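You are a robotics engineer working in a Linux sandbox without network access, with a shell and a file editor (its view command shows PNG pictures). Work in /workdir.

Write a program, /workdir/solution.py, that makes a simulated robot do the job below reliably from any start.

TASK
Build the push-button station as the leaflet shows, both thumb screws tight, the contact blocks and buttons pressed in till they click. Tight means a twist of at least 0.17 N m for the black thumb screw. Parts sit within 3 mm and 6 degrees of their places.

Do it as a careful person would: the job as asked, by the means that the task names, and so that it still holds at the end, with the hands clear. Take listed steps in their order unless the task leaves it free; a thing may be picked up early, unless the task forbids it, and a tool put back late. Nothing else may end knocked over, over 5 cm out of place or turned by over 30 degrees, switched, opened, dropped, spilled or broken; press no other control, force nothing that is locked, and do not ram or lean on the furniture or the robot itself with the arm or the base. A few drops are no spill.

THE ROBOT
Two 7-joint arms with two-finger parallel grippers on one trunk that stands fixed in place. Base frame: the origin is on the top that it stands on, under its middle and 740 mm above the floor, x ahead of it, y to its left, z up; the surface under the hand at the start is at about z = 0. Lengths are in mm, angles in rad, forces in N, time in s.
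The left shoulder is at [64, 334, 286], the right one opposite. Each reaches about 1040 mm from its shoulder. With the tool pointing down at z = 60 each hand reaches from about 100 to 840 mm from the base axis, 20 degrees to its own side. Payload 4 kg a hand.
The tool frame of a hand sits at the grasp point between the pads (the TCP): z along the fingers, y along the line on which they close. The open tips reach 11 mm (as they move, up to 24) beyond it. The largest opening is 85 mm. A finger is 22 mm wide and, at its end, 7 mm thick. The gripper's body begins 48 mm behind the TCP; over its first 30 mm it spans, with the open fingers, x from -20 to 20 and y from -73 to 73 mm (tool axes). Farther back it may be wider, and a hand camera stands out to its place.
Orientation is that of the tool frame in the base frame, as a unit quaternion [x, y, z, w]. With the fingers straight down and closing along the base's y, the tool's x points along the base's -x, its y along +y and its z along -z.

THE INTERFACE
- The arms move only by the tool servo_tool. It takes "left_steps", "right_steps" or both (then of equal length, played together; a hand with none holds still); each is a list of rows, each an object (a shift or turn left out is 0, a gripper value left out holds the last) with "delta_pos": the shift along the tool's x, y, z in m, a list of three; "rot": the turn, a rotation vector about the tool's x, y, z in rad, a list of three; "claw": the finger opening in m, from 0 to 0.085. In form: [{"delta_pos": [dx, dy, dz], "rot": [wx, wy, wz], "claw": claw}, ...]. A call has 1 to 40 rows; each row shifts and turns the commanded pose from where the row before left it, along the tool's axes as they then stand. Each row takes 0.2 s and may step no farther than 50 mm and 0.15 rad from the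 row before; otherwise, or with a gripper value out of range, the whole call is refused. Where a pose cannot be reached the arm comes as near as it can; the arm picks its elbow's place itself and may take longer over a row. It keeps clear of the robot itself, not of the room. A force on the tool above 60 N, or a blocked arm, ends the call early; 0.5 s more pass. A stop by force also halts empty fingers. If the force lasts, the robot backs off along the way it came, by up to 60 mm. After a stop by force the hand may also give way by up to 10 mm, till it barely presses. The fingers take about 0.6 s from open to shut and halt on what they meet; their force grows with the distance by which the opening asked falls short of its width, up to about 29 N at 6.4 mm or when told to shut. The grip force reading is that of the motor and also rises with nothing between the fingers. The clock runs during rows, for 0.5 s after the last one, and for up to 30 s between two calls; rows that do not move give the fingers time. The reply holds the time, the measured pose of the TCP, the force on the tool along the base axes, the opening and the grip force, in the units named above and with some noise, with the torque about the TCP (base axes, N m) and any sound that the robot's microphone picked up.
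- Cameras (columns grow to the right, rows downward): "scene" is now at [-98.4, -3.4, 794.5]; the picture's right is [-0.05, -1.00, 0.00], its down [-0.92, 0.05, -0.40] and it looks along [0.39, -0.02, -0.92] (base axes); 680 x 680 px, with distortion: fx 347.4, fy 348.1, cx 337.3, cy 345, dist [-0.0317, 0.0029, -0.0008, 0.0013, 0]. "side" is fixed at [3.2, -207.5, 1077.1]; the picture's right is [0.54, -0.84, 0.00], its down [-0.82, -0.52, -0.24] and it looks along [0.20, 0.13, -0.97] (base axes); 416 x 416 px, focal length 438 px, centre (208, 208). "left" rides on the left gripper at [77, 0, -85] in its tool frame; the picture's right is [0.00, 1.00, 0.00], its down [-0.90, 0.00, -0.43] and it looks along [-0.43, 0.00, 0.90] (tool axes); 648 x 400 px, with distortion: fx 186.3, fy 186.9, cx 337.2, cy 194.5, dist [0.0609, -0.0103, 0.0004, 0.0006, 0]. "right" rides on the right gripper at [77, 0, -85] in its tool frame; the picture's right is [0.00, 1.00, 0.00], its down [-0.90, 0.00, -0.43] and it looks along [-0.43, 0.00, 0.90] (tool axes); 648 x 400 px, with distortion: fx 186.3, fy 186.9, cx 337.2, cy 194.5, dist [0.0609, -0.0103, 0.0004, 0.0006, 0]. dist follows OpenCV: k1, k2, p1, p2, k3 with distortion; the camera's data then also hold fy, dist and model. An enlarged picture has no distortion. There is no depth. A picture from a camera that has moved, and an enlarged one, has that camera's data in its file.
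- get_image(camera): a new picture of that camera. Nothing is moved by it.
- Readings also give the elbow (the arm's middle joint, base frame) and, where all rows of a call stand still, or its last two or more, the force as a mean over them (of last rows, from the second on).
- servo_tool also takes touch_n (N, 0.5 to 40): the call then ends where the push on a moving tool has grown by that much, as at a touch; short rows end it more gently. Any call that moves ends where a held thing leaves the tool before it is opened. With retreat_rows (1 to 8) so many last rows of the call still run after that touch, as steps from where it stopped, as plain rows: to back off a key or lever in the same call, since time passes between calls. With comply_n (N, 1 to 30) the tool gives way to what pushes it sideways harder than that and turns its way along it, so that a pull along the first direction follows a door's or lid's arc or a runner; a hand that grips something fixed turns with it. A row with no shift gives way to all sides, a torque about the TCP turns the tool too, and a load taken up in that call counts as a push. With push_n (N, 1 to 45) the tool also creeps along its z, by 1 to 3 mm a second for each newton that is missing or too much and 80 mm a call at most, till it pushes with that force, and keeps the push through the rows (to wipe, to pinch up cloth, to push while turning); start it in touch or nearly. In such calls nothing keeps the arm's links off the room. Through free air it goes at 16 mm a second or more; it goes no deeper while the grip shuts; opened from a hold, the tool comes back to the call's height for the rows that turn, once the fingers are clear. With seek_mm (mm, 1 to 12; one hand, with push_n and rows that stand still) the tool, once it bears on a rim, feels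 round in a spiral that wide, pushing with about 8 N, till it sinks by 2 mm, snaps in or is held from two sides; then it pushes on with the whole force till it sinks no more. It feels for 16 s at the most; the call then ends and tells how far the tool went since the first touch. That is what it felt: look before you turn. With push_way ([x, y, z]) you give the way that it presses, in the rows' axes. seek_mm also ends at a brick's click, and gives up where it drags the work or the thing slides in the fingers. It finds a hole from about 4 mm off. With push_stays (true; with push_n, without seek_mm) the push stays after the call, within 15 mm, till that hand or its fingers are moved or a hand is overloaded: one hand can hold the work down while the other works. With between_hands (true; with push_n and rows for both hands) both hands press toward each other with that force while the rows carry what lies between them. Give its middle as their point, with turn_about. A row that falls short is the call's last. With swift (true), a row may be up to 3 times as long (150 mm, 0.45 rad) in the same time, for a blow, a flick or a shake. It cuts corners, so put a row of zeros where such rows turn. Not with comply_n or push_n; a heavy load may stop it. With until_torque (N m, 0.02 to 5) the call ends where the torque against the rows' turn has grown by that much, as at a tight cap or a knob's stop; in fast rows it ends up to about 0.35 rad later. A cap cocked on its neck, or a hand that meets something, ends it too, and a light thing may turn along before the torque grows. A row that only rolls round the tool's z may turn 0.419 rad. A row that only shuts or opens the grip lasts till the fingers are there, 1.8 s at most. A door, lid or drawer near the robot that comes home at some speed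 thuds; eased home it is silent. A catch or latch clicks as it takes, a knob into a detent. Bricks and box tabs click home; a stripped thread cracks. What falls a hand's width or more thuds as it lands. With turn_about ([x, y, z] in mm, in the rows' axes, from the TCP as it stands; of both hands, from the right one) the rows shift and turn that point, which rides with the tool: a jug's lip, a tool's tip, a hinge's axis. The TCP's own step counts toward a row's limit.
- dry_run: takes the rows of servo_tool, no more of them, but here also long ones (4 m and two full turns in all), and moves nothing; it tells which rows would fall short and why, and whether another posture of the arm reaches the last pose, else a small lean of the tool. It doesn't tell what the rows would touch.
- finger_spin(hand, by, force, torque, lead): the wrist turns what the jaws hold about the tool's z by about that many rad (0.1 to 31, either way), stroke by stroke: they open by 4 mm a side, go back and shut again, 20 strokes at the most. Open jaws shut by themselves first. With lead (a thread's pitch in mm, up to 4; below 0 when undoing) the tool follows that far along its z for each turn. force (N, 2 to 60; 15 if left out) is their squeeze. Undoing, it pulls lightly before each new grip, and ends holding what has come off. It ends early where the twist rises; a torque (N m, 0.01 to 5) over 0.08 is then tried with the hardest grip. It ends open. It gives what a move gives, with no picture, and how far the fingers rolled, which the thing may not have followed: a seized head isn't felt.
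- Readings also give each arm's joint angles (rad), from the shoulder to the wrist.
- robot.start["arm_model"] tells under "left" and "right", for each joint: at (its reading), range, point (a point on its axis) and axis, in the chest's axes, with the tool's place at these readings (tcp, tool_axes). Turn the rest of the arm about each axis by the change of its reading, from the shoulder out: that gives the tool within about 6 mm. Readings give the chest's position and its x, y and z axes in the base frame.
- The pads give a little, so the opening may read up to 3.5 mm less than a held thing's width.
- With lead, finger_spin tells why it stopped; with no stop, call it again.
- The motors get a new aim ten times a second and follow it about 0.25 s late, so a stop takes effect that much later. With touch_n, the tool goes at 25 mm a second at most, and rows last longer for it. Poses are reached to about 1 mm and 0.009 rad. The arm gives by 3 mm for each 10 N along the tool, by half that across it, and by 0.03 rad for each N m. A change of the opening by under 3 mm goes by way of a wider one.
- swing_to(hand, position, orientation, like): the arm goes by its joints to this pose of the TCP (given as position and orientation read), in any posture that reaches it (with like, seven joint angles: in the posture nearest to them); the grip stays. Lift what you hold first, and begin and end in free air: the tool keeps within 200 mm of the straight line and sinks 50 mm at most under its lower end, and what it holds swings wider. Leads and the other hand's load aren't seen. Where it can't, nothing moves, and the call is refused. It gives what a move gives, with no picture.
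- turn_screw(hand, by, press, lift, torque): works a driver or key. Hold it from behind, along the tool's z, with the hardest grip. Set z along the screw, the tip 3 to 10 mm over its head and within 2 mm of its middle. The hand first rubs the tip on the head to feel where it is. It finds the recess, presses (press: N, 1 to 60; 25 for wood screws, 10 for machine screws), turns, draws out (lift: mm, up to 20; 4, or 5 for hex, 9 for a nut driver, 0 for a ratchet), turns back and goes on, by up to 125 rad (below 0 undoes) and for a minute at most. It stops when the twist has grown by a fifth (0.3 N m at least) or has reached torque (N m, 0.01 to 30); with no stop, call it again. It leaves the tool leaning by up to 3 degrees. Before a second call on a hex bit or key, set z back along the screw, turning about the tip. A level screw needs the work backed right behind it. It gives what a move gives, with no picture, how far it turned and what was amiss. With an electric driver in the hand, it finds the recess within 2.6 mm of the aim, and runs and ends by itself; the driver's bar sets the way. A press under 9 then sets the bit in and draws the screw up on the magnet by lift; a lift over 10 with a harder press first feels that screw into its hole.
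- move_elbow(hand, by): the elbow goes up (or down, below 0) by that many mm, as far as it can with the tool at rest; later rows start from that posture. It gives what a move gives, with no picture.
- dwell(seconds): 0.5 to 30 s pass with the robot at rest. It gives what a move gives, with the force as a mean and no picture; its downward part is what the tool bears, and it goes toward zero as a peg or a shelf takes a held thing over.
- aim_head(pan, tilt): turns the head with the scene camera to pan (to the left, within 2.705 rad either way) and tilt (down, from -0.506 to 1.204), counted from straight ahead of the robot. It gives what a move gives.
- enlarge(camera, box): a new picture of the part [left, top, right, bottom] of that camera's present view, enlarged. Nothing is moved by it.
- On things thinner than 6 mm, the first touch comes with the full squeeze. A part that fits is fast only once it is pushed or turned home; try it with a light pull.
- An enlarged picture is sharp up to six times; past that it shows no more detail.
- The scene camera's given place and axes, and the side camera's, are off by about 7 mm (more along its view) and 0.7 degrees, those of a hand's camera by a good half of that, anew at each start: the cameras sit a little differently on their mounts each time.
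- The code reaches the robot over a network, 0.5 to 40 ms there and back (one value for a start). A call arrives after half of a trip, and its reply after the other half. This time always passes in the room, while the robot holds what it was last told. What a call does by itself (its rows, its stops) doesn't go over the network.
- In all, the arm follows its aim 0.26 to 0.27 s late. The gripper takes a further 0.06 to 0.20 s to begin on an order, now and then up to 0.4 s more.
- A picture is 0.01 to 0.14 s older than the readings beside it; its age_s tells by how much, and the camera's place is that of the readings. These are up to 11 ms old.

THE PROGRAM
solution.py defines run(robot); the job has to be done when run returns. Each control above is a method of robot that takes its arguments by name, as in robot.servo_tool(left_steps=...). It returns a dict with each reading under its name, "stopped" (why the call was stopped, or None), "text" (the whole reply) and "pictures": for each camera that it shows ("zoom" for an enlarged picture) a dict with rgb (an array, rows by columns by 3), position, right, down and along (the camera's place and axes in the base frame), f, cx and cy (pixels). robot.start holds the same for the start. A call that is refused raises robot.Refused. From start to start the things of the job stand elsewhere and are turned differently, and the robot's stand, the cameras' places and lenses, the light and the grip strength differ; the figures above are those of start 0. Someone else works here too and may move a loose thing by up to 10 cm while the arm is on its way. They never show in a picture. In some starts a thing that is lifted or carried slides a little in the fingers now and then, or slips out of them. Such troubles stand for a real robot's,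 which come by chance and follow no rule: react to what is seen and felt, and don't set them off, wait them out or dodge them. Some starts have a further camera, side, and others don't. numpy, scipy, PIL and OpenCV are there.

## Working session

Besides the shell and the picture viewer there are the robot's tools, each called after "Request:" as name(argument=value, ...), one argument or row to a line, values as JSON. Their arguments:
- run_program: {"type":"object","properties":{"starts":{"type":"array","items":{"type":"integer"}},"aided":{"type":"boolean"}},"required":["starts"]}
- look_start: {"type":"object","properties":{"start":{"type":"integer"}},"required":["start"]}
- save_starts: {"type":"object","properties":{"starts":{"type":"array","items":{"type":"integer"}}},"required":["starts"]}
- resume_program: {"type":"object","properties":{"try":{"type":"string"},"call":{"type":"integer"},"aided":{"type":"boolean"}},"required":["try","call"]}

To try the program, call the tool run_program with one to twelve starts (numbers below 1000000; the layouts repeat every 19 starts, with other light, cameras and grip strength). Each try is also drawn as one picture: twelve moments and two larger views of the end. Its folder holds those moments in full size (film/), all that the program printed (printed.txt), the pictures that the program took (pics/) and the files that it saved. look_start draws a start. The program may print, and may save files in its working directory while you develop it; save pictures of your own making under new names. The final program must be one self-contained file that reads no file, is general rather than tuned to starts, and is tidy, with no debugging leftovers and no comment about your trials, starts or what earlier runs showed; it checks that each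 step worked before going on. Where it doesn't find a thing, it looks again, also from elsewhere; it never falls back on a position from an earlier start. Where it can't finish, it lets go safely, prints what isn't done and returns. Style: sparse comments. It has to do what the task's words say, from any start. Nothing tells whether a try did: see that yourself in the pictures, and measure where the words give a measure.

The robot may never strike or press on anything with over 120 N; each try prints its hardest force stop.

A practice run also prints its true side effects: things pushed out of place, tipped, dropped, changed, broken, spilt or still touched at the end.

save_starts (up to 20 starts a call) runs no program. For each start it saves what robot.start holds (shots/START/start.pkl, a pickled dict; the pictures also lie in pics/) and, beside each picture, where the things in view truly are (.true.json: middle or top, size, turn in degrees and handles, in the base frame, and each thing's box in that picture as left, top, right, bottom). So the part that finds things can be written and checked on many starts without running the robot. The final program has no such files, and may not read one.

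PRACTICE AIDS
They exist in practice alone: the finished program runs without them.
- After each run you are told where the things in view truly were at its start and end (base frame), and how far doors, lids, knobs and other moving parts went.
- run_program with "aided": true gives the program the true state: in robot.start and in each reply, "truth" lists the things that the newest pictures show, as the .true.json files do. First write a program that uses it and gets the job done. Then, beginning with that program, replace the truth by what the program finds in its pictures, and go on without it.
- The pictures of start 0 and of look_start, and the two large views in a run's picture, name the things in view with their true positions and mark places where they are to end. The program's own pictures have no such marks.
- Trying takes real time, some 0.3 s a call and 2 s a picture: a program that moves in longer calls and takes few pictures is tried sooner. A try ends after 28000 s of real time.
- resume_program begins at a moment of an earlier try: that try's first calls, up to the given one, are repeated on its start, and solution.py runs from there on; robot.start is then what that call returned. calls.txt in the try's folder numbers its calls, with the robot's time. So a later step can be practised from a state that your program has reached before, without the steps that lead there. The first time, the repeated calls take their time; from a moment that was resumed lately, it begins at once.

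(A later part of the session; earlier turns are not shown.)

View /workdir/v/mont0.png

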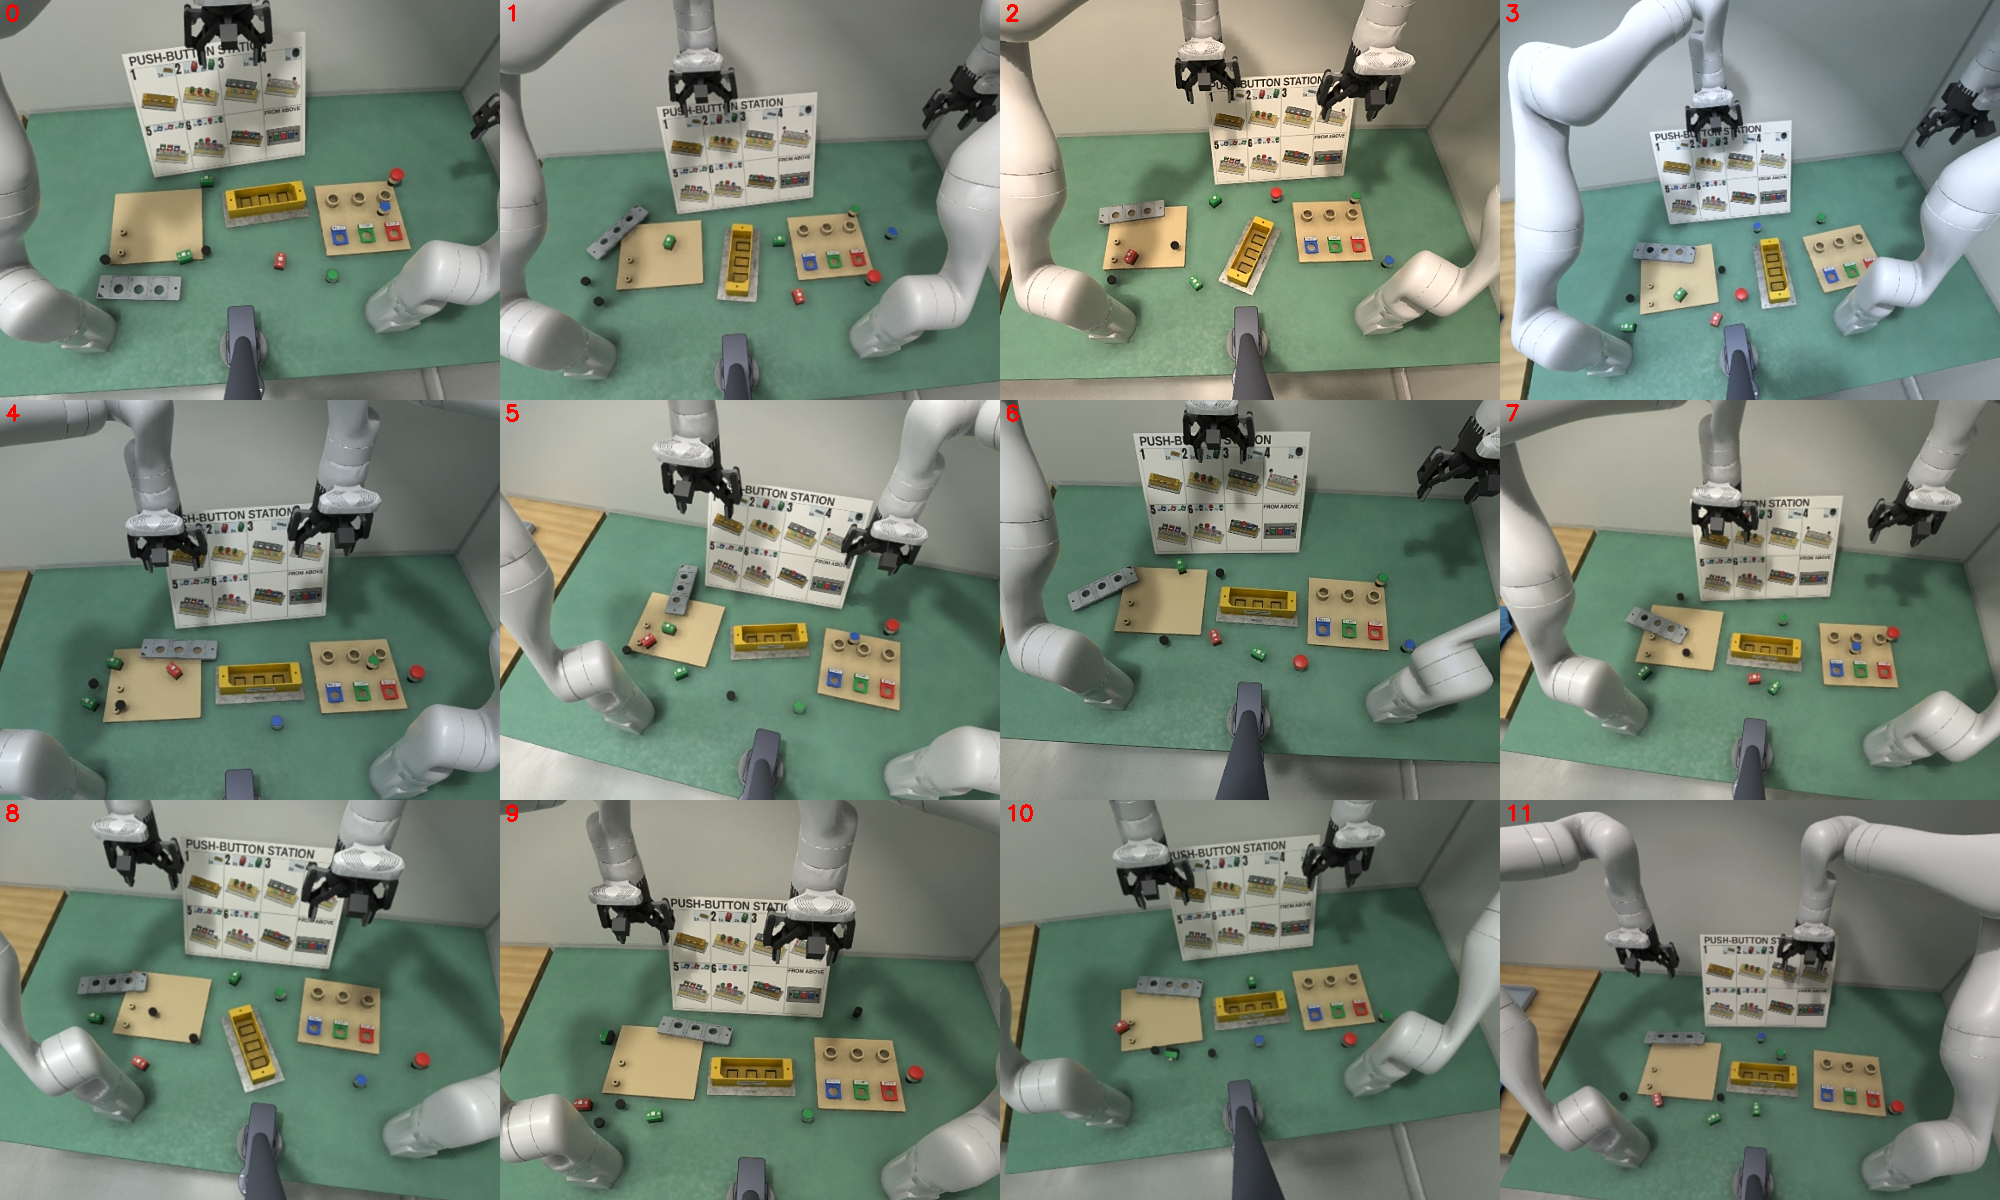

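View /workdir/v/mont1.png

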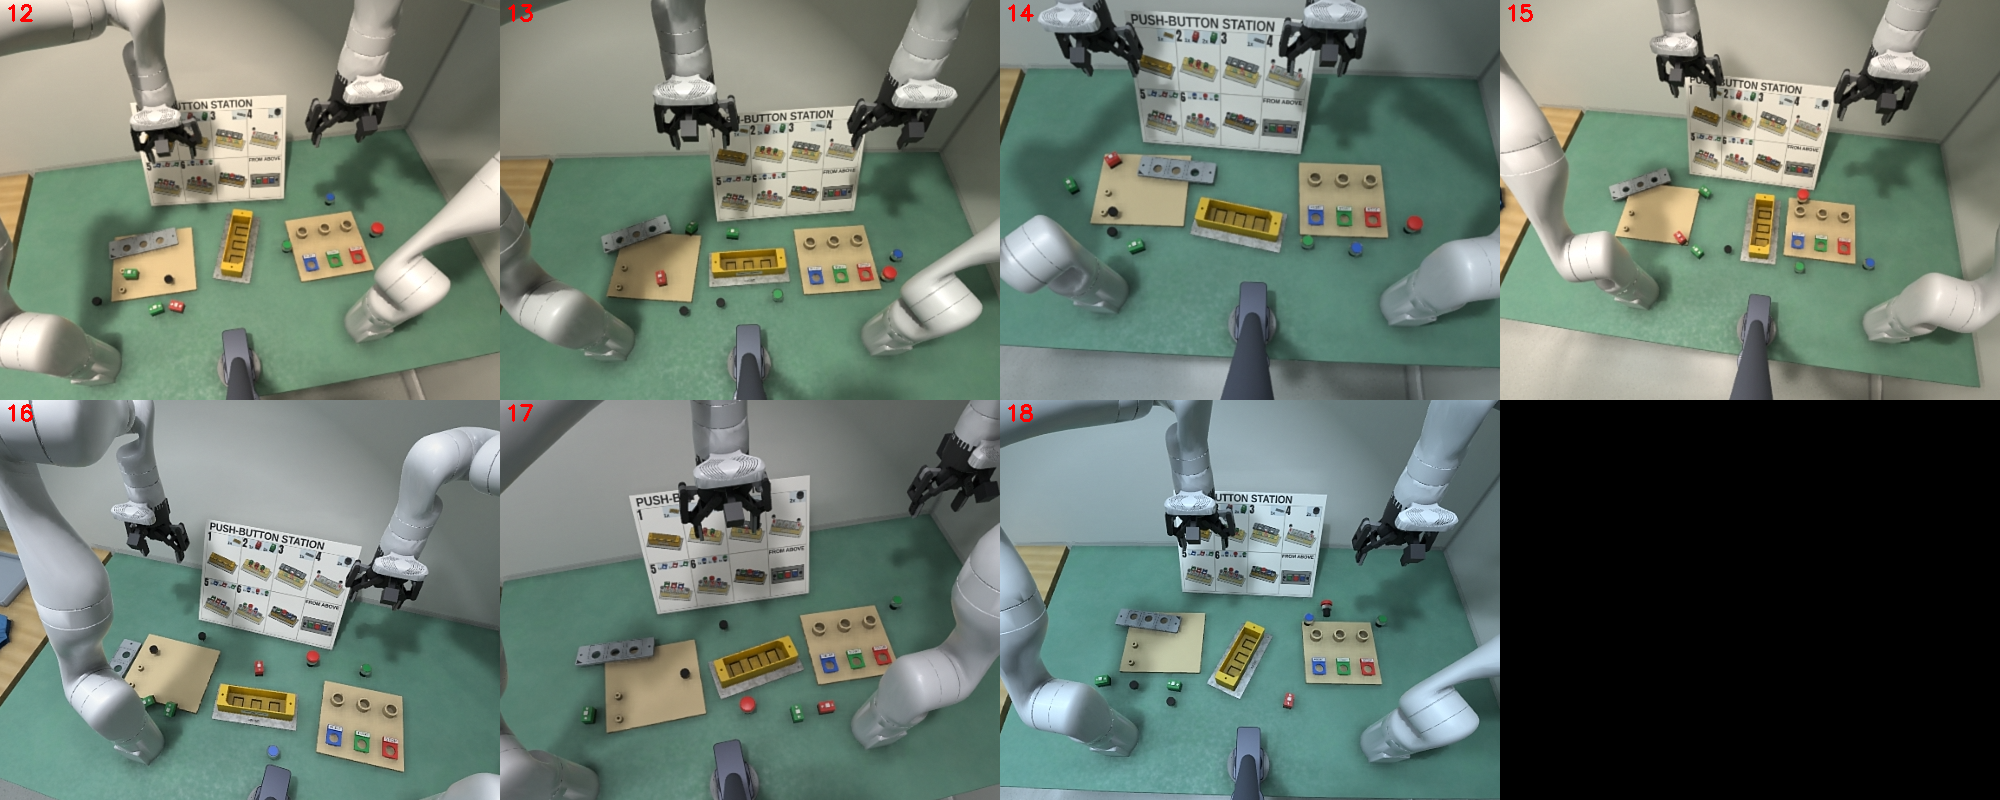

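```bash
cd /workdir; cat > dev/truths.py <<'E'
import json,glob
T={}
for s in range(19):
    things={}
    best=[]
    for f in glob.glob(f'shots/{s}/pics/*.true.json'):
        for t in json.load(open(f))['things']:
            things[(t['name'],tuple(t['centre']))]=t
    T[s]=list(things.values())
names=sorted({t['name'] for s in T for t in T[s]})
for n in names:
    print(n)
    for s in T:
        print('  ',s,[(t['centre'],t['yaw'],t['tilt'],t['foot_top_z'],t['size']) for t in T[s] if t['name']==n])
E
python3 dev/truths.py
```

```text
black thumb screw
   0 [([222.0, 313.0, 26.0], 139.0, 0, [10.0, 42.0], [23.0, 23.0, 32.0]), ([233.0, 75.0, 16.0], 99.0, 0, [0.0, 32.0], [23.0, 23.0, 32.0])]
   1 [([198.0, 339.0, 16.0], -90.0, 0, [0.0, 32.0], [23.0, 23.0, 32.0]), ([256.0, 381.0, 16.0], -180.0, 0, [0.0, 32.0], [23.0, 23.0, 32.0])]
   2 [([177.0, 359.0, 16.0], -29.0, 0, [0.0, 32.0], [23.0, 23.0, 32.0]), ([270.0, 193.0, 26.0], 54.0, 0, [10.0, 42.0], [23.0, 23.0, 32.0])]
   3 [([217.0, 289.0, 16.0], -147.0, 0, [0.0, 32.0], [23.0, 23.0, 32.0]), ([263.0, 13.0, 16.0], -109.0, 0, [0.0, 32.0], [23.0, 23.0, 32.0])]
   4 [([313.0, 346.0, 16.0], 70.0, 0, [0.0, 32.0], [23.0, 23.0, 32.0]), ([249.0, 269.0, 26.0], -174.0, 0, [10.0, 42.0], [23.0, 23.0, 32.0])]
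   5 [([216.0, 413.0, 16.0], 102.0, 0, [0.0, 32.0], [23.0, 23.0, 32.0]), ([156.0, 108.0, 16.0], 160.0, 0, [0.0, 32.0], [23.0, 23.0, 32.0])]
   6 [([193.0, 224.0, 16.0], 177.0, 0, [0.0, 32.0], [23.0, 23.0, 32.0]), ([399.0, 97.0, 16.0], 31.0, 0, [0.0, 32.0], [23.0, 23.0, 32.0])]
   7 [([253.0, 215.0, 26.0], 101.0, 0, [10.0, 42.0], [23.0, 23.0, 32.0]), ([448.0, 277.0, 16.0], 0.0, 0, [0.0, 32.0], [23.0, 23.0, 32.0])]
   8 [([235.0, 191.0, 26.0], 80.0, 0, [10.0, 42.0], [23.0, 23.0, 32.0]), ([296.0, 311.0, 26.0], -42.0, 0, [10.0, 42.0], [23.0, 23.0, 32.0])]
   9 [([200.0, 314.0, 16.0], 178.0, 0, [0.0, 32.0], [23.0, 23.0, 32.0]), ([153.0, 353.0, 16.0], 6.0, 0, [0.0, 32.0], [23.0, 23.0, 32.0])]
   10 [([206.0, 217.0, 16.0], 59.0, 0, [0.0, 32.0], [23.0, 23.0, 32.0]), ([178.0, 63.0, 16.0], -134.0, 0, [0.0, 32.0], [23.0, 23.0, 32.0])]
   11 [([223.0, 111.0, 16.0], -157.0, 0, [0.0, 32.0], [23.0, 23.0, 32.0]), ([200.0, 395.0, 16.0], 12.0, 0, [0.0, 32.0], [23.0, 23.0, 32.0])]
   12 [([248.0, 154.0, 26.0], -8.0, 0, [10.0, 42.0], [23.0, 23.0, 32.0]), ([219.0, 346.0, 16.0], 123.0, 0, [0.0, 32.0], [23.0, 23.0, 32.0])]
   13 [([150.0, 69.0, 16.0], -27.0, 0, [0.0, 32.0], [23.0, 23.0, 32.0]), ([130.0, 162.0, 16.0], -90.0, 0, [0.0, 32.0], [23.0, 23.0, 32.0])]
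   14 [([201.0, 338.0, 16.0], 0.0, 0, [0.0, 32.0], [23.0, 23.0, 32.0]), ([249.0, 342.0, 26.0], -173.0, 0, [10.0, 42.0], [23.0, 23.0, 32.0])]
   15 [([166.0, 435.0, 9.0], 142.0, 65, [-13.0, 30.0], [23.0, 23.0, 32.0]), ([214.0, 109.0, 16.0], -24.0, 0, [0.0, 32.0], [23.0, 23.0, 32.0])]
   16 [([306.0, 413.0, 26.0], 56.0, 0, [10.0, 42.0], [23.0, 23.0, 32.0]), ([394.0, 300.0, 16.0], -120.0, 0, [0.0, 32.0], [23.0, 23.0, 32.0])]
   17 [([266.0, 68.0, 26.0], 6.0, 0, [10.0, 42.0], [23.0, 23.0, 32.0]), ([386.0, -45.0, 16.0], 176.0, 0, [0.0, 32.0], [23.0, 23.0, 32.0])]
   18 [([153.0, 207.0, 16.0], -174.0, 0, [0.0, 32.0], [23.0, 23.0, 32.0]), ([196.0, 314.0, 16.0], -95.0, 0, [0.0, 32.0], [23.0, 23.0, 32.0])]
blue legend plate
   0 [([253.0, -253.0, 22.0], -89.0, 0, [17.0, 27.0], [36.0, 47.0, 10.0])]
   1 [([273.0, -217.0, 22.0], -89.0, 0, [17.0, 27.0], [36.0, 47.0, 10.0])]
   2 [([266.0, -192.0, 22.0], -90.0, 0, [17.0, 27.0], [36.0, 47.0, 10.0])]
   3 [([193.0, -313.0, 22.0], -86.0, 0, [17.0, 27.0], [36.0, 47.0, 10.0])]
   4 [([260.0, -239.0, 22.0], -90.0, 0, [17.0, 27.0], [36.0, 47.0, 10.0])]
   5 [([266.0, -142.0, 22.0], -90.0, 0, [17.0, 27.0], [36.0, 47.0, 10.0])]
   6 [([253.0, -182.0, 22.0], -92.0, 0, [17.0, 27.0], [36.0, 47.0, 10.0])]
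   7 [([263.0, -214.0, 22.0], -86.0, 0, [17.0, 27.0], [36.0, 47.0, 10.0])]
   8 [([316.0, -110.0, 22.0], -93.0, 0, [17.0, 27.0], [36.0, 47.0, 10.0])]
   9 [([265.0, -192.0, 22.0], -90.0, 0, [17.0, 27.0], [36.0, 47.0, 10.0])]
   10 [([266.0, -242.0, 22.0], -90.0, 0, [17.0, 27.0], [36.0, 47.0, 10.0])]
   11 [([265.0, -202.0, 22.0], -92.0, 0, [17.0, 27.0], [36.0, 47.0, 10.0])]
   12 [([243.0, -237.0, 22.0], -89.0, 0, [17.0, 27.0], [36.0, 47.0, 10.0])]
   13 [([222.0, -185.0, 22.0], -87.0, 0, [17.0, 27.0], [36.0, 47.0, 10.0])]
   14 [([266.0, -142.0, 22.0], -90.0, 0, [17.0, 27.0], [36.0, 47.0, 10.0])]
   15 [([271.0, -91.0, 22.0], -90.0, 0, [17.0, 27.0], [36.0, 47.0, 10.0])]
   16 [([204.0, -117.0, 22.0], -88.0, 0, [17.0, 27.0], [36.0, 47.0, 10.0])]
   17 [([228.0, -280.0, 22.0], -93.0, 0, [17.0, 27.0], [36.0, 47.0, 10.0])]
   18 [([265.0, -192.0, 22.0], -90.0, 0, [17.0, 27.0], [36.0, 47.0, 10.0])]
blue push button
   0 [([314.0, -373.0, 27.0], -135.0, 0, [10.0, 44.0], [30.0, 30.0, 34.0])]
   1 [([344.0, -468.0, 17.0], 116.0, 0, [0.0, 34.0], [30.0, 30.0, 34.0])]
   2 [([207.0, -399.0, 17.0], -176.0, 0, [0.0, 34.0], [30.0, 30.0, 34.0])]
   3 [([399.0, -122.0, 17.0], 145.0, 0, [0.0, 34.0], [30.0, 30.0, 34.0])]
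   4 [([192.0, -91.0, 17.0], 134.0, 0, [0.0, 34.0], [30.0, 30.0, 34.0])]
   5 [([389.0, -179.0, 27.0], -56.0, 0, [10.0, 44.0], [30.0, 30.0, 34.0])]
   6 [([209.0, -398.0, 17.0], -95.0, 0, [0.0, 34.0], [30.0, 30.0, 34.0])]
   7 [([328.0, -265.0, 27.0], 115.0, 0, [10.0, 44.0], [30.0, 30.0, 34.0])]
   8 [([178.0, -226.0, 17.0], -59.0, 0, [0.0, 34.0], [30.0, 30.0, 34.0])]
   9 [([498.0, -278.0, 17.0], 46.0, 180, [0.0, 34.0], [30.0, 30.0, 34.0])]
   10 [([198.0, -69.0, 17.0], -154.0, 0, [0.0, 34.0], [30.0, 30.0, 34.0])]
   11 [([446.0, 6.0, 17.0], -56.0, 0, [0.0, 34.0], [30.0, 30.0, 34.0])]
   12 [([446.0, -349.0, 17.0], 20.0, 0, [0.0, 34.0], [30.0, 30.0, 34.0])]
   13 [([276.0, -417.0, 17.0], 31.0, 0, [0.0, 34.0], [30.0, 30.0, 34.0])]
   14 [([182.0, -231.0, 17.0], 128.0, 0, [0.0, 34.0], [30.0, 30.0, 34.0])]
   15 [([224.0, -297.0, 17.0], -72.0, 0, [0.0, 34.0], [30.0, 30.0, 34.0])]
   16 [([123.0, 20.0, 17.0], -67.0, 0, [0.0, 34.0], [30.0, 30.0, 34.0])]
   17 [([140.0, -455.0, 17.0], 57.0, 0, [0.0, 34.0], [30.0, 30.0, 34.0])]
   18 [([412.0, -171.0, 27.0], 82.0, 0, [10.0, 44.0], [30.0, 30.0, 34.0])]
button board
   0 [([307.0, -320.0, 16.0], -89.0, 0, [0.0, 31.0], [210.0, 200.0, 31.0])]
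   1 [([327.0, -284.0, 16.0], -89.0, 0, [0.0, 31.0], [210.0, 200.0, 31.0])]
   2 [([319.0, -260.0, 16.0], -90.0, 0, [0.0, 31.0], [210.0, 200.0, 31.0])]
   3 [([252.0, -376.0, 16.0], -86.0, 0, [0.0, 31.0], [210.0, 200.0, 31.0])]
   4 [([314.0, -308.0, 16.0], -90.0, 0, [0.0, 31.0], [210.0, 200.0, 31.0])]
   5 [([319.0, -210.0, 16.0], -90.0, 0, [0.0, 31.0], [210.0, 200.0, 31.0])]
   6 [([304.0, -252.0, 16.0], -92.0, 0, [0.0, 31.0], [210.0, 200.0, 31.0])]
   7 [([321.0, -278.0, 16.0], -86.0, 0, [0.0, 31.0], [210.0, 200.0, 31.0])]
   8 [([366.0, -180.0, 16.0], -93.0, 0, [0.0, 31.0], [210.0, 200.0, 31.0])]
   9 [([319.0, -260.0, 16.0], -90.0, 0, [0.0, 31.0], [210.0, 200.0, 31.0])]
   10 [([319.0, -310.0, 16.0], -90.0, 0, [0.0, 31.0], [210.0, 200.0, 31.0])]
   11 [([316.0, -272.0, 16.0], -92.0, 0, [0.0, 31.0], [210.0, 200.0, 31.0])]
   12 [([298.0, -304.0, 16.0], -89.0, 0, [0.0, 31.0], [210.0, 200.0, 31.0])]
   13 [([279.0, -250.0, 16.0], -87.0, 0, [0.0, 31.0], [210.0, 200.0, 31.0])]
   14 [([319.0, -210.0, 16.0], -90.0, 0, [0.0, 31.0], [210.0, 200.0, 31.0])]
   15 [([325.0, -159.0, 16.0], -90.0, 0, [0.0, 31.0], [210.0, 200.0, 31.0])]
   16 [([261.0, -182.0, 16.0], -88.0, 0, [0.0, 31.0], [210.0, 200.0, 31.0])]
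   17 [([279.0, -350.0, 16.0], -93.0, 0, [0.0, 31.0], [210.0, 200.0, 31.0])]
   18 [([319.0, -260.0, 16.0], -90.0, 0, [0.0, 31.0], [210.0, 200.0, 31.0])]
button station leaflet
   0 [([584.0, 15.0, 133.0], -84.0, 0, [0.0, 265.0], [420.0, 193.0, 265.0])]
   1 [([577.0, -52.0, 133.0], -85.0, 0, [0.0, 265.0], [420.0, 193.0, 265.0])]
   2 [([605.0, -119.0, 133.0], -87.0, 0, [0.0, 265.0], [420.0, 193.0, 265.0])]
   3 [([557.0, -45.0, 133.0], -93.0, 0, [0.0, 265.0], [420.0, 193.0, 265.0])]
   4 [([587.0, -48.0, 133.0], -87.0, 0, [0.0, 265.0], [420.0, 193.0, 265.0])]
   5 [([588.0, 68.0, 133.0], -89.0, 0, [0.0, 265.0], [420.0, 193.0, 265.0])]
   6 [([577.0, 91.0, 133.0], -87.0, 0, [0.0, 265.0], [420.0, 193.0, 265.0])]
   7 [([582.0, 24.0, 133.0], -81.0, 0, [0.0, 265.0], [420.0, 193.0, 265.0])]
   8 [([609.0, 63.0, 133.0], -90.0, 0, [0.0, 265.0], [420.0, 193.0, 265.0])]
   9 [([587.0, 25.0, 133.0], -91.0, 0, [0.0, 265.0], [420.0, 193.0, 265.0])]
   10 [([604.0, -79.0, 133.0], -89.0, 0, [0.0, 265.0], [420.0, 193.0, 265.0])]
   11 [([600.0, -1.0, 133.0], -86.0, 0, [0.0, 265.0], [420.0, 193.0, 265.0])]
   12 [([597.0, -12.0, 133.0], -95.0, 0, [0.0, 265.0], [420.0, 193.0, 265.0])]
   13 [([519.0, -116.0, 133.0], -86.0, 0, [0.0, 265.0], [420.0, 193.0, 265.0])]
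   14 [([556.0, 96.0, 133.0], -93.0, 0, [0.0, 265.0], [420.0, 193.0, 265.0])]
   15 [([569.0, 74.0, 133.0], -92.0, 0, [0.0, 265.0], [420.0, 193.0, 265.0])]
   16 [([560.0, 130.0, 133.0], -90.0, 0, [0.0, 265.0], [420.0, 193.0, 265.0])]
   17 [([556.0, -91.0, 133.0], -92.0, 0, [0.0, 265.0], [420.0, 193.0, 265.0])]
   18 [([614.0, 12.0, 133.0], -92.0, 0, [0.0, 265.0], [420.0, 193.0, 265.0])]
contact board
   0 [([319.0, 200.0, 13.0], -90.0, 0, [0.0, 25.0], [230.0, 200.0, 25.0])]
   1 [([334.0, 191.0, 13.0], -89.0, 0, [0.0, 25.0], [230.0, 200.0, 25.0])]
   2 [([316.0, 284.0, 13.0], -89.0, 0, [0.0, 25.0], [230.0, 200.0, 25.0])]
   3 [([269.0, 150.0, 13.0], -90.0, 0, [0.0, 25.0], [230.0, 200.0, 25.0])]
   4 [([319.0, 200.0, 13.0], -90.0, 0, [0.0, 25.0], [230.0, 200.0, 25.0])]
   5 [([323.0, 310.0, 13.0], -91.0, 0, [0.0, 25.0], [230.0, 200.0, 25.0])]
   6 [([319.0, 250.0, 13.0], -90.0, 0, [0.0, 25.0], [230.0, 200.0, 25.0])]
   7 [([319.0, 250.0, 13.0], -90.0, 0, [0.0, 25.0], [230.0, 200.0, 25.0])]
   8 [([334.0, 296.0, 13.0], -91.0, 0, [0.0, 25.0], [230.0, 200.0, 25.0])]
   9 [([331.0, 257.0, 13.0], -92.0, 0, [0.0, 25.0], [230.0, 200.0, 25.0])]
   10 [([323.0, 203.0, 13.0], -89.0, 0, [0.0, 25.0], [230.0, 200.0, 25.0])]
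   11 [([319.0, 250.0, 13.0], -90.0, 0, [0.0, 25.0], [230.0, 200.0, 25.0])]
   12 [([319.0, 200.0, 13.0], -90.0, 0, [0.0, 25.0], [230.0, 200.0, 25.0])]
   13 [([268.0, 254.0, 13.0], -95.0, 0, [0.0, 25.0], [230.0, 200.0, 25.0])]
   14 [([329.0, 290.0, 13.0], -90.0, 0, [0.0, 25.0], [230.0, 200.0, 25.0])]
   15 [([319.0, 350.0, 13.0], -90.0, 0, [0.0, 25.0], [230.0, 200.0, 25.0])]
   16 [([269.0, 350.0, 13.0], -90.0, 0, [0.0, 25.0], [230.0, 200.0, 25.0])]
   17 [([269.0, 150.0, 13.0], -90.0, 0, [0.0, 25.0], [230.0, 200.0, 25.0])]
   18 [([343.0, 257.0, 13.0], -90.0, 0, [0.0, 25.0], [230.0, 200.0, 25.0])]
green contact block
   0 [([220.0, 126.0, 27.0], -165.0, 0, [10.0, 44.0], [22.0, 34.0, 34.0]), ([437.0, 70.0, 17.0], -1.0, 0, [0.0, 34.0], [22.0, 34.0, 34.0])]
   1 [([357.0, 166.0, 27.0], -111.0, 0, [10.0, 44.0], [22.0, 34.0, 34.0]), ([345.0, -142.0, 17.0], 179.0, 0, [0.0, 34.0], [22.0, 34.0, 34.0])]
   2 [([429.0, 83.0, 17.0], 42.0, 0, [0.0, 34.0], [22.0, 34.0, 34.0]), ([165.0, 133.0, 17.0], 129.0, 0, [0.0, 34.0], [22.0, 34.0, 34.0])]
   3 [([135.0, 295.0, 17.0], 172.0, 0, [0.0, 34.0], [22.0, 34.0, 34.0]), ([204.0, 143.0, 27.0], 47.0, 0, [10.0, 44.0], [22.0, 34.0, 34.0])]
   4 [([368.0, 303.0, 27.0], 164.0, 0, [10.0, 44.0], [22.0, 34.0, 34.0]), ([266.0, 352.0, 17.0], 154.0, 0, [0.0, 34.0], [22.0, 34.0, 34.0])]
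   5 [([189.0, 254.0, 17.0], -142.0, 0, [0.0, 34.0], [22.0, 34.0, 34.0]), ([305.0, 324.0, 27.0], 174.0, 0, [10.0, 44.0], [22.0, 34.0, 34.0])]
   6 [([171.0, -18.0, 17.0], 153.0, 0, [0.0, 34.0], [22.0, 34.0, 34.0]), ([417.0, 209.0, 27.0], -66.0, 0, [10.0, 44.0], [22.0, 34.0, 34.0])]
   7 [([186.0, -43.0, 17.0], -122.0, 0, [0.0, 34.0], [22.0, 34.0, 34.0]), ([186.0, 326.0, 17.0], -125.0, 0, [0.0, 34.0], [22.0, 34.0, 34.0])]
   8 [([270.0, 467.0, 17.0], -2.0, 0, [0.0, 34.0], [22.0, 34.0, 34.0]), ([441.0, 115.0, 17.0], -111.0, 0, [0.0, 34.0], [22.0, 34.0, 34.0])]
   9 [([179.0, 231.0, 17.0], -169.0, 0, [0.0, 34.0], [22.0, 34.0, 34.0]), ([392.0, 400.0, 11.0], 94.0, 90, [0.0, 22.0], [22.0, 34.0, 34.0])]
   10 [([395.0, -75.0, 17.0], 95.0, 0, [0.0, 34.0], [22.0, 34.0, 34.0]), ([193.0, 174.0, 11.0], -16.0, 90, [0.0, 22.0], [22.0, 34.0, 34.0])]
   11 [([200.0, 5.0, 17.0], -83.0, 0, [0.0, 34.0], [22.0, 34.0, 34.0]), ([162.0, 123.0, 17.0], 30.0, 0, [0.0, 34.0], [22.0, 34.0, 34.0])]
   12 [([283.0, 257.0, 27.0], -8.0, 0, [10.0, 44.0], [22.0, 34.0, 34.0]), ([178.0, 193.0, 17.0], 13.0, 0, [0.0, 34.0], [22.0, 34.0, 34.0])]
   13 [([378.0, 158.0, 22.0], 60.0, 23, [0.0, 44.0], [22.0, 34.0, 34.0]), ([359.0, 39.0, 17.0], -7.0, 0, [0.0, 34.0], [22.0, 34.0, 34.0])]
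   14 [([328.0, 471.0, 17.0], 123.0, 0, [0.0, 34.0], [22.0, 34.0, 34.0]), ([171.0, 279.0, 17.0], -156.0, 0, [0.0, 34.0], [22.0, 34.0, 34.0])]
   15 [([404.0, 216.0, 22.0], -27.0, 22, [0.0, 43.0], [22.0, 34.0, 34.0]), ([199.0, 199.0, 17.0], 146.0, 0, [0.0, 34.0], [22.0, 34.0, 34.0])]
   16 [([156.0, 300.0, 22.0], 90.0, 27, [0.0, 45.0], [22.0, 34.0, 34.0]), ([158.0, 367.0, 23.0], 42.0, 27, [0.0, 47.0], [22.0, 34.0, 34.0])]
   17 [([217.0, 302.0, 17.0], -99.0, 0, [0.0, 34.0], [22.0, 34.0, 34.0]), ([123.0, -169.0, 17.0], -91.0, 0, [0.0, 34.0], [22.0, 34.0, 34.0])]
   18 [([201.0, 206.0, 17.0], -8.0, 0, [0.0, 34.0], [22.0, 34.0, 34.0]), ([210.0, 408.0, 17.0], -168.0, 0, [0.0, 34.0], [22.0, 34.0, 34.0])]
green legend plate
   0 [([254.0, -321.0, 22.0], -89.0, 0, [17.0, 27.0], [36.0, 47.0, 10.0])]
   1 [([274.0, -285.0, 22.0], -89.0, 0, [17.0, 27.0], [36.0, 47.0, 10.0])]
   2 [([266.0, -260.0, 22.0], -90.0, 0, [17.0, 27.0], [36.0, 47.0, 10.0])]
   3 [([199.0, -381.0, 22.0], -86.0, 0, [17.0, 27.0], [36.0, 47.0, 10.0])]
   4 [([260.0, -307.0, 22.0], -90.0, 0, [17.0, 27.0], [36.0, 47.0, 10.0])]
   5 [([266.0, -210.0, 22.0], -90.0, 0, [17.0, 27.0], [36.0, 47.0, 10.0])]
   6 [([250.0, -250.0, 22.0], -92.0, 0, [17.0, 27.0], [36.0, 47.0, 10.0])]
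   7 [([268.0, -281.0, 22.0], -86.0, 0, [17.0, 27.0], [36.0, 47.0, 10.0])]
   8 [([312.0, -178.0, 22.0], -93.0, 0, [17.0, 27.0], [36.0, 47.0, 10.0])]
   9 [([265.0, -260.0, 22.0], -90.0, 0, [17.0, 27.0], [36.0, 47.0, 10.0])]
   10 [([266.0, -310.0, 22.0], -90.0, 0, [17.0, 27.0], [36.0, 47.0, 10.0])]
   11 [([262.0, -270.0, 22.0], -92.0, 0, [17.0, 27.0], [36.0, 47.0, 10.0])]
   12 [([244.0, -305.0, 22.0], -89.0, 0, [17.0, 27.0], [36.0, 47.0, 10.0])]
   13 [([226.0, -253.0, 22.0], -87.0, 0, [17.0, 27.0], [36.0, 47.0, 10.0])]
   14 [([266.0, -210.0, 22.0], -90.0, 0, [17.0, 27.0], [36.0, 47.0, 10.0])]
   15 [([271.0, -159.0, 22.0], -90.0, 0, [17.0, 27.0], [36.0, 47.0, 10.0])]
   16 [([207.0, -185.0, 22.0], -88.0, 0, [17.0, 27.0], [36.0, 47.0, 10.0])]
   17 [([225.0, -348.0, 22.0], -93.0, 0, [17.0, 27.0], [36.0, 47.0, 10.0])]
   18 [([265.0, -260.0, 22.0], -90.0, 0, [17.0, 27.0], [36.0, 47.0, 10.0])]
green push button
   0 [([150.0, -216.0, 17.0], -134.0, 0, [0.0, 34.0], [30.0, 30.0, 34.0])]
   1 [([422.0, -373.0, 27.0], -42.0, 0, [10.0, 44.0], [30.0, 30.0, 34.0])]
   2 [([416.0, -344.0, 27.0], 141.0, 0, [10.0, 44.0], [30.0, 30.0, 34.0])]
   3 [([398.0, -343.0, 17.0], 103.0, 0, [0.0, 34.0], [30.0, 30.0, 34.0])]
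   4 [([332.0, -348.0, 27.0], 71.0, 0, [10.0, 44.0], [30.0, 30.0, 34.0])]
   5 [([166.0, -62.0, 17.0], 38.0, 0, [0.0, 34.0], [30.0, 30.0, 34.0])]
   6 [([395.0, -345.0, 27.0], -7.0, 0, [10.0, 44.0], [30.0, 30.0, 34.0])]
   7 [([404.0, -51.0, 17.0], 129.0, 0, [0.0, 34.0], [30.0, 30.0, 34.0])]
   8 [([399.0, -13.0, 17.0], 50.0, 0, [0.0, 34.0], [30.0, 30.0, 34.0])]
   9 [([195.0, -125.0, 17.0], -13.0, 0, [0.0, 34.0], [30.0, 30.0, 34.0])]
   10 [([228.0, -441.0, 17.0], -154.0, 0, [0.0, 34.0], [30.0, 30.0, 34.0])]
   11 [([386.0, -61.0, 17.0], 86.0, 0, [0.0, 34.0], [30.0, 30.0, 34.0])]
   12 [([303.0, -181.0, 17.0], -80.0, 0, [0.0, 34.0], [30.0, 30.0, 34.0])]
   13 [([168.0, -78.0, 17.0], 84.0, 0, [0.0, 34.0], [30.0, 30.0, 34.0])]
   14 [([195.0, -120.0, 17.0], 135.0, 0, [0.0, 34.0], [30.0, 30.0, 34.0])]
   15 [([187.0, -100.0, 17.0], 29.0, 0, [0.0, 34.0], [30.0, 30.0, 34.0])]
   16 [([412.0, -177.0, 17.0], -158.0, 0, [0.0, 34.0], [30.0, 30.0, 34.0])]
   17 [([363.0, -513.0, 17.0], -151.0, 0, [0.0, 34.0], [30.0, 30.0, 34.0])]
   18 [([417.0, -393.0, 17.0], 157.0, 0, [0.0, 34.0], [30.0, 30.0, 34.0])]
red contact block
   0 [([197.0, -100.0, 17.0], 75.0, 0, [0.0, 34.0], [22.0, 34.0, 34.0])]
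   1 [([177.0, -171.0, 17.0], -79.0, 0, [0.0, 34.0], [22.0, 34.0, 34.0])]
   2 [([243.0, 315.0, 27.0], 68.0, 0, [10.0, 44.0], [22.0, 34.0, 34.0])]
   3 [([117.0, 48.0, 17.0], -121.0, 0, [0.0, 34.0], [22.0, 34.0, 34.0])]
   4 [([338.0, 150.0, 27.0], -45.0, 0, [10.0, 44.0], [22.0, 34.0, 34.0])]
   5 [([255.0, 366.0, 27.0], 56.0, 0, [10.0, 44.0], [22.0, 34.0, 34.0])]
   6 [([211.0, 96.0, 17.0], -65.0, 0, [0.0, 34.0], [22.0, 34.0, 34.0])]
   7 [([205.0, 15.0, 17.0], -167.0, 0, [0.0, 34.0], [22.0, 34.0, 34.0])]
   8 [([159.0, 315.0, 17.0], -22.0, 0, [0.0, 34.0], [22.0, 34.0, 34.0])]
   9 [([198.0, 408.0, 17.0], 6.0, 0, [0.0, 34.0], [22.0, 34.0, 34.0])]
   10 [([287.0, 309.0, 27.0], 28.0, 0, [10.0, 44.0], [22.0, 34.0, 34.0])]
   11 [([202.0, 294.0, 22.0], 115.0, 25, [0.0, 44.0], [22.0, 34.0, 34.0])]
   12 [([176.0, 139.0, 17.0], -22.0, 0, [0.0, 34.0], [22.0, 34.0, 34.0])]
   13 [([220.0, 229.0, 27.0], 103.0, 0, [10.0, 44.0], [22.0, 34.0, 34.0])]
   14 [([399.0, 373.0, 27.0], 38.0, 0, [10.0, 44.0], [22.0, 34.0, 34.0])]
   15 [([231.0, 255.0, 27.0], 139.0, 0, [10.0, 44.0], [22.0, 34.0, 34.0])]
   16 [([340.0, 111.0, 17.0], 108.0, 0, [0.0, 34.0], [22.0, 34.0, 34.0])]
   17 [([123.0, -239.0, 17.0], -3.0, 0, [0.0, 34.0], [22.0, 34.0, 34.0])]
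   18 [([165.0, -104.0, 17.0], 76.0, 0, [0.0, 34.0], [22.0, 34.0, 34.0])]
red legend plate
   0 [([255.0, -389.0, 22.0], -89.0, 0, [17.0, 27.0], [36.0, 47.0, 10.0])]
   1 [([275.0, -353.0, 22.0], -89.0, 0, [17.0, 27.0], [36.0, 47.0, 10.0])]
   2 [([266.0, -328.0, 22.0], -90.0, 0, [17.0, 27.0], [36.0, 47.0, 10.0])]
   3 [([204.0, -448.0, 22.0], -86.0, 0, [17.0, 27.0], [36.0, 47.0, 10.0])]
   4 [([260.0, -375.0, 22.0], -90.0, 0, [17.0, 27.0], [36.0, 47.0, 10.0])]
   5 [([266.0, -278.0, 22.0], -90.0, 0, [17.0, 27.0], [36.0, 47.0, 10.0])]
   6 [([248.0, -318.0, 22.0], -92.0, 0, [17.0, 27.0], [36.0, 47.0, 10.0])]
   7 [([273.0, -349.0, 22.0], -86.0, 0, [17.0, 27.0], [36.0, 47.0, 10.0])]
   8 [([309.0, -246.0, 22.0], -93.0, 0, [17.0, 27.0], [36.0, 47.0, 10.0])]
   9 [([265.0, -328.0, 22.0], -90.0, 0, [17.0, 27.0], [36.0, 47.0, 10.0])]
   10 [([266.0, -378.0, 22.0], -90.0, 0, [17.0, 27.0], [36.0, 47.0, 10.0])]
   11 [([259.0, -338.0, 22.0], -92.0, 0, [17.0, 27.0], [36.0, 47.0, 10.0])]
   12 [([245.0, -373.0, 22.0], -89.0, 0, [17.0, 27.0], [36.0, 47.0, 10.0])]
   13 [([229.0, -321.0, 22.0], -87.0, 0, [17.0, 27.0], [36.0, 47.0, 10.0])]
   14 [([266.0, -278.0, 22.0], -90.0, 0, [17.0, 27.0], [36.0, 47.0, 10.0])]
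   15 [([271.0, -227.0, 22.0], -90.0, 0, [17.0, 27.0], [36.0, 47.0, 10.0])]
   16 [([210.0, -253.0, 22.0], -88.0, 0, [17.0, 27.0], [36.0, 47.0, 10.0])]
   17 [([222.0, -415.0, 22.0], -93.0, 0, [17.0, 27.0], [36.0, 47.0, 10.0])]
   18 [([266.0, -328.0, 22.0], -90.0, 0, [17.0, 27.0], [36.0, 47.0, 10.0])]
red push button
   0 [([400.0, -421.0, 35.0], -84.0, 0, [10.0, 59.0], [35.0, 35.0, 49.0])]
   1 [([208.0, -372.0, 25.0], -22.0, 0, [0.0, 49.0], [35.0, 35.0, 49.0])]
   2 [([434.0, -103.0, 25.0], -16.0, 0, [0.0, 49.0], [35.0, 35.0, 49.0])]
   3 [([171.0, -33.0, 25.0], 56.0, 0, [0.0, 49.0], [35.0, 35.0, 49.0])]
   4 [([294.0, -448.0, 25.0], 85.0, 0, [0.0, 49.0], [35.0, 35.0, 49.0])]
   5 [([449.0, -280.0, 25.0], -107.0, 0, [0.0, 49.0], [35.0, 35.0, 49.0])]
   6 [([147.0, -120.0, 25.0], 58.0, 0, [0.0, 49.0], [35.0, 35.0, 49.0])]
   7 [([381.0, -371.0, 35.0], -60.0, 3, [9.0, 61.0], [35.0, 35.0, 49.0])]
   8 [([245.0, -373.0, 25.0], 173.0, 0, [0.0, 49.0], [35.0, 35.0, 49.0])]
   9 [([308.0, -393.0, 25.0], 142.0, 0, [0.0, 49.0], [35.0, 35.0, 49.0])]
   10 [([166.0, -314.0, 25.0], -77.0, 0, [0.0, 49.0], [35.0, 35.0, 49.0])]
   11 [([232.0, -395.0, 25.0], 143.0, 0, [0.0, 49.0], [35.0, 35.0, 49.0])]
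   12 [([311.0, -449.0, 25.0], 17.0, 0, [0.0, 49.0], [35.0, 35.0, 49.0])]
   13 [([217.0, -376.0, 25.0], -93.0, 0, [0.0, 49.0], [35.0, 35.0, 49.0])]
   14 [([245.0, -367.0, 25.0], -46.0, 0, [0.0, 49.0], [35.0, 35.0, 49.0])]
   15 [([414.0, -94.0, 35.0], -132.0, 0, [10.0, 59.0], [35.0, 35.0, 49.0])]
   16 [([403.0, -27.0, 25.0], 177.0, 0, [0.0, 49.0], [35.0, 35.0, 49.0])]
   17 [([160.0, -61.0, 25.0], -171.0, 0, [0.0, 49.0], [35.0, 35.0, 49.0])]
   18 [([462.0, -233.0, 15.0], -100.0, 83, [-12.0, 43.0], [35.0, 35.0, 49.0])]
station box
   0 [([361.0, -79.0, 25.0], 95.0, 0, [0.0, 50.0], [220.0, 104.0, 50.0])]
   1 [([290.0, -27.0, 25.0], -9.0, 0, [0.0, 50.0], [220.0, 104.0, 50.0])]
   2 [([250.0, -20.0, 25.0], -26.0, 0, [0.0, 50.0], [220.0, 104.0, 50.0])]
   3 [([236.0, -143.0, 25.0], -2.0, 0, [0.0, 50.0], [220.0, 104.0, 50.0])]
   4 [([304.0, -60.0, 25.0], -90.0, 0, [0.0, 50.0], [220.0, 104.0, 50.0])]
   5 [([341.0, 45.0, 25.0], -74.0, 0, [0.0, 50.0], [220.0, 104.0, 50.0])]
   6 [([311.0, -11.0, 25.0], -92.0, 0, [0.0, 50.0], [220.0, 104.0, 50.0])]
   7 [([297.0, -8.0, 25.0], -90.0, 0, [0.0, 50.0], [220.0, 104.0, 50.0])]
   8 [([241.0, 46.0, 25.0], 25.0, 0, [0.0, 50.0], [220.0, 104.0, 50.0])]
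   9 [([297.0, 8.0, 25.0], -88.0, 0, [0.0, 50.0], [220.0, 104.0, 50.0])]
   10 [([304.0, -60.0, 25.0], -90.0, 0, [0.0, 50.0], [220.0, 104.0, 50.0])]
   11 [([304.0, -10.0, 25.0], -90.0, 0, [0.0, 50.0], [220.0, 104.0, 50.0])]
   12 [([335.0, -44.0, 25.0], -18.0, 0, [0.0, 50.0], [220.0, 104.0, 50.0])]
   13 [([258.0, -5.0, 25.0], -87.0, 0, [0.0, 50.0], [220.0, 104.0, 50.0])]
   14 [([243.0, 41.0, 25.0], 80.0, 0, [0.0, 50.0], [220.0, 104.0, 50.0])]
   15 [([303.0, 20.0, 25.0], 1.0, 0, [0.0, 50.0], [220.0, 104.0, 50.0])]
   16 [([233.0, 91.0, 25.0], -83.0, 0, [0.0, 50.0], [220.0, 104.0, 50.0])]
   17 [([265.0, -104.0, 25.0], 99.0, 0, [0.0, 50.0], [220.0, 104.0, 50.0])]
   18 [([291.0, 27.0, 25.0], -25.0, 0, [0.0, 50.0], [220.0, 104.0, 50.0])]
station cover
   0 [([156.0, 236.0, 7.0], -95.0, 0, [0.0, 14.0], [196.0, 58.0, 14.0])]
   1 [([411.0, 316.0, 14.0], 137.0, 10, [-2.0, 29.0], [196.0, 58.0, 14.0])]
   2 [([394.0, 335.0, 17.0], -83.0, 0, [10.0, 24.0], [196.0, 58.0, 14.0])]
   3 [([356.0, 187.0, 17.0], 76.0, 0, [10.0, 24.0], [196.0, 58.0, 14.0])]
   4 [([406.0, 142.0, 16.0], -94.0, 6, [4.0, 29.0], [196.0, 58.0, 14.0])]
   5 [([452.0, 336.0, 15.0], -175.0, 6, [-2.0, 31.0], [196.0, 58.0, 14.0])]
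   6 [([344.0, 420.0, 13.0], 120.0, 4, [-2.0, 28.0], [196.0, 58.0, 14.0])]
   7 [([342.0, 328.0, 17.0], 73.0, 0, [10.0, 24.0], [196.0, 58.0, 14.0])]
   8 [([381.0, 452.0, 14.0], 98.0, 5, [-2.0, 29.0], [196.0, 58.0, 14.0])]
   9 [([422.0, 164.0, 15.0], 82.0, 8, [1.0, 29.0], [196.0, 58.0, 14.0])]
   10 [([407.0, 172.0, 17.0], 78.0, 0, [10.0, 24.0], [196.0, 58.0, 14.0])]
   11 [([423.0, 291.0, 16.0], 95.0, 19, [-2.0, 35.0], [196.0, 58.0, 14.0])]
   12 [([380.0, 226.0, 17.0], -84.0, 0, [10.0, 24.0], [196.0, 58.0, 14.0])]
   13 [([364.0, 320.0, 17.0], -68.0, 0, [10.0, 24.0], [196.0, 58.0, 14.0])]
   14 [([381.0, 207.0, 17.0], -95.0, 0, [10.0, 24.0], [196.0, 58.0, 14.0])]
   15 [([409.0, 435.0, 17.0], -60.0, 0, [10.0, 24.0], [196.0, 58.0, 14.0])]
   16 [([232.0, 502.0, 7.0], -2.0, 0, [0.0, 14.0], [196.0, 58.0, 14.0])]
   17 [([371.0, 235.0, 15.0], -95.0, 10, [-2.0, 31.0], [196.0, 58.0, 14.0])]
   18 [([407.0, 312.0, 17.0], 82.0, 0, [10.0, 24.0], [196.0, 58.0, 14.0])]
```

```bash
cd /workdir; cat > solution.py <<'E'
import numpy as np, cv2, pickle
def run(robot):
    r=robot.enlarge(camera='scene',box=[200,120,410,290])
    print(r['text']); print({k:v for k,v in r['pictures']['zoom'].items() if k!='rgb'}, r['pictures']['zoom']['rgb'].shape)
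    r=robot.enlarge(camera='scene',box=[300,260,410,340])
    print({k:v for k,v in r['pictures']['zoom'].items() if k!='rgb'}, r['pictures']['zoom']['rgb'].shape)
    r=robot.enlarge(camera='scene',box=[400,260,510,370])
    print({k:v for k,v in r['pictures']['zoom'].items() if k!='rgb'}, r['pictures']['zoom']['rgb'].shape)
    r=robot.enlarge(camera='scene',box=[180,280,310,410])
    r=robot.enlarge(camera='left',box=[230,140,510,310])
    print({k:v for k,v in r['pictures']['zoom'].items() if k!='rgb'}, r['pictures']['zoom']['rgb'].shape)
    r=robot.enlarge(camera='left',box=[240,50,360,130])
    print({k:v for k,v in r['pictures']['zoom'].items() if k!='rgb'}, r['pictures']['zoom']['rgb'].shape)
    r=robot.servo_tool(left_steps=[{'delta_pos':[0.03,0,0]}]*3)
    print(r['text']); print(r.keys(), r['pictures'].keys())
    print([m for m in dir(robot) if not m.startswith('_')])
E
```

```text
(no output)
```

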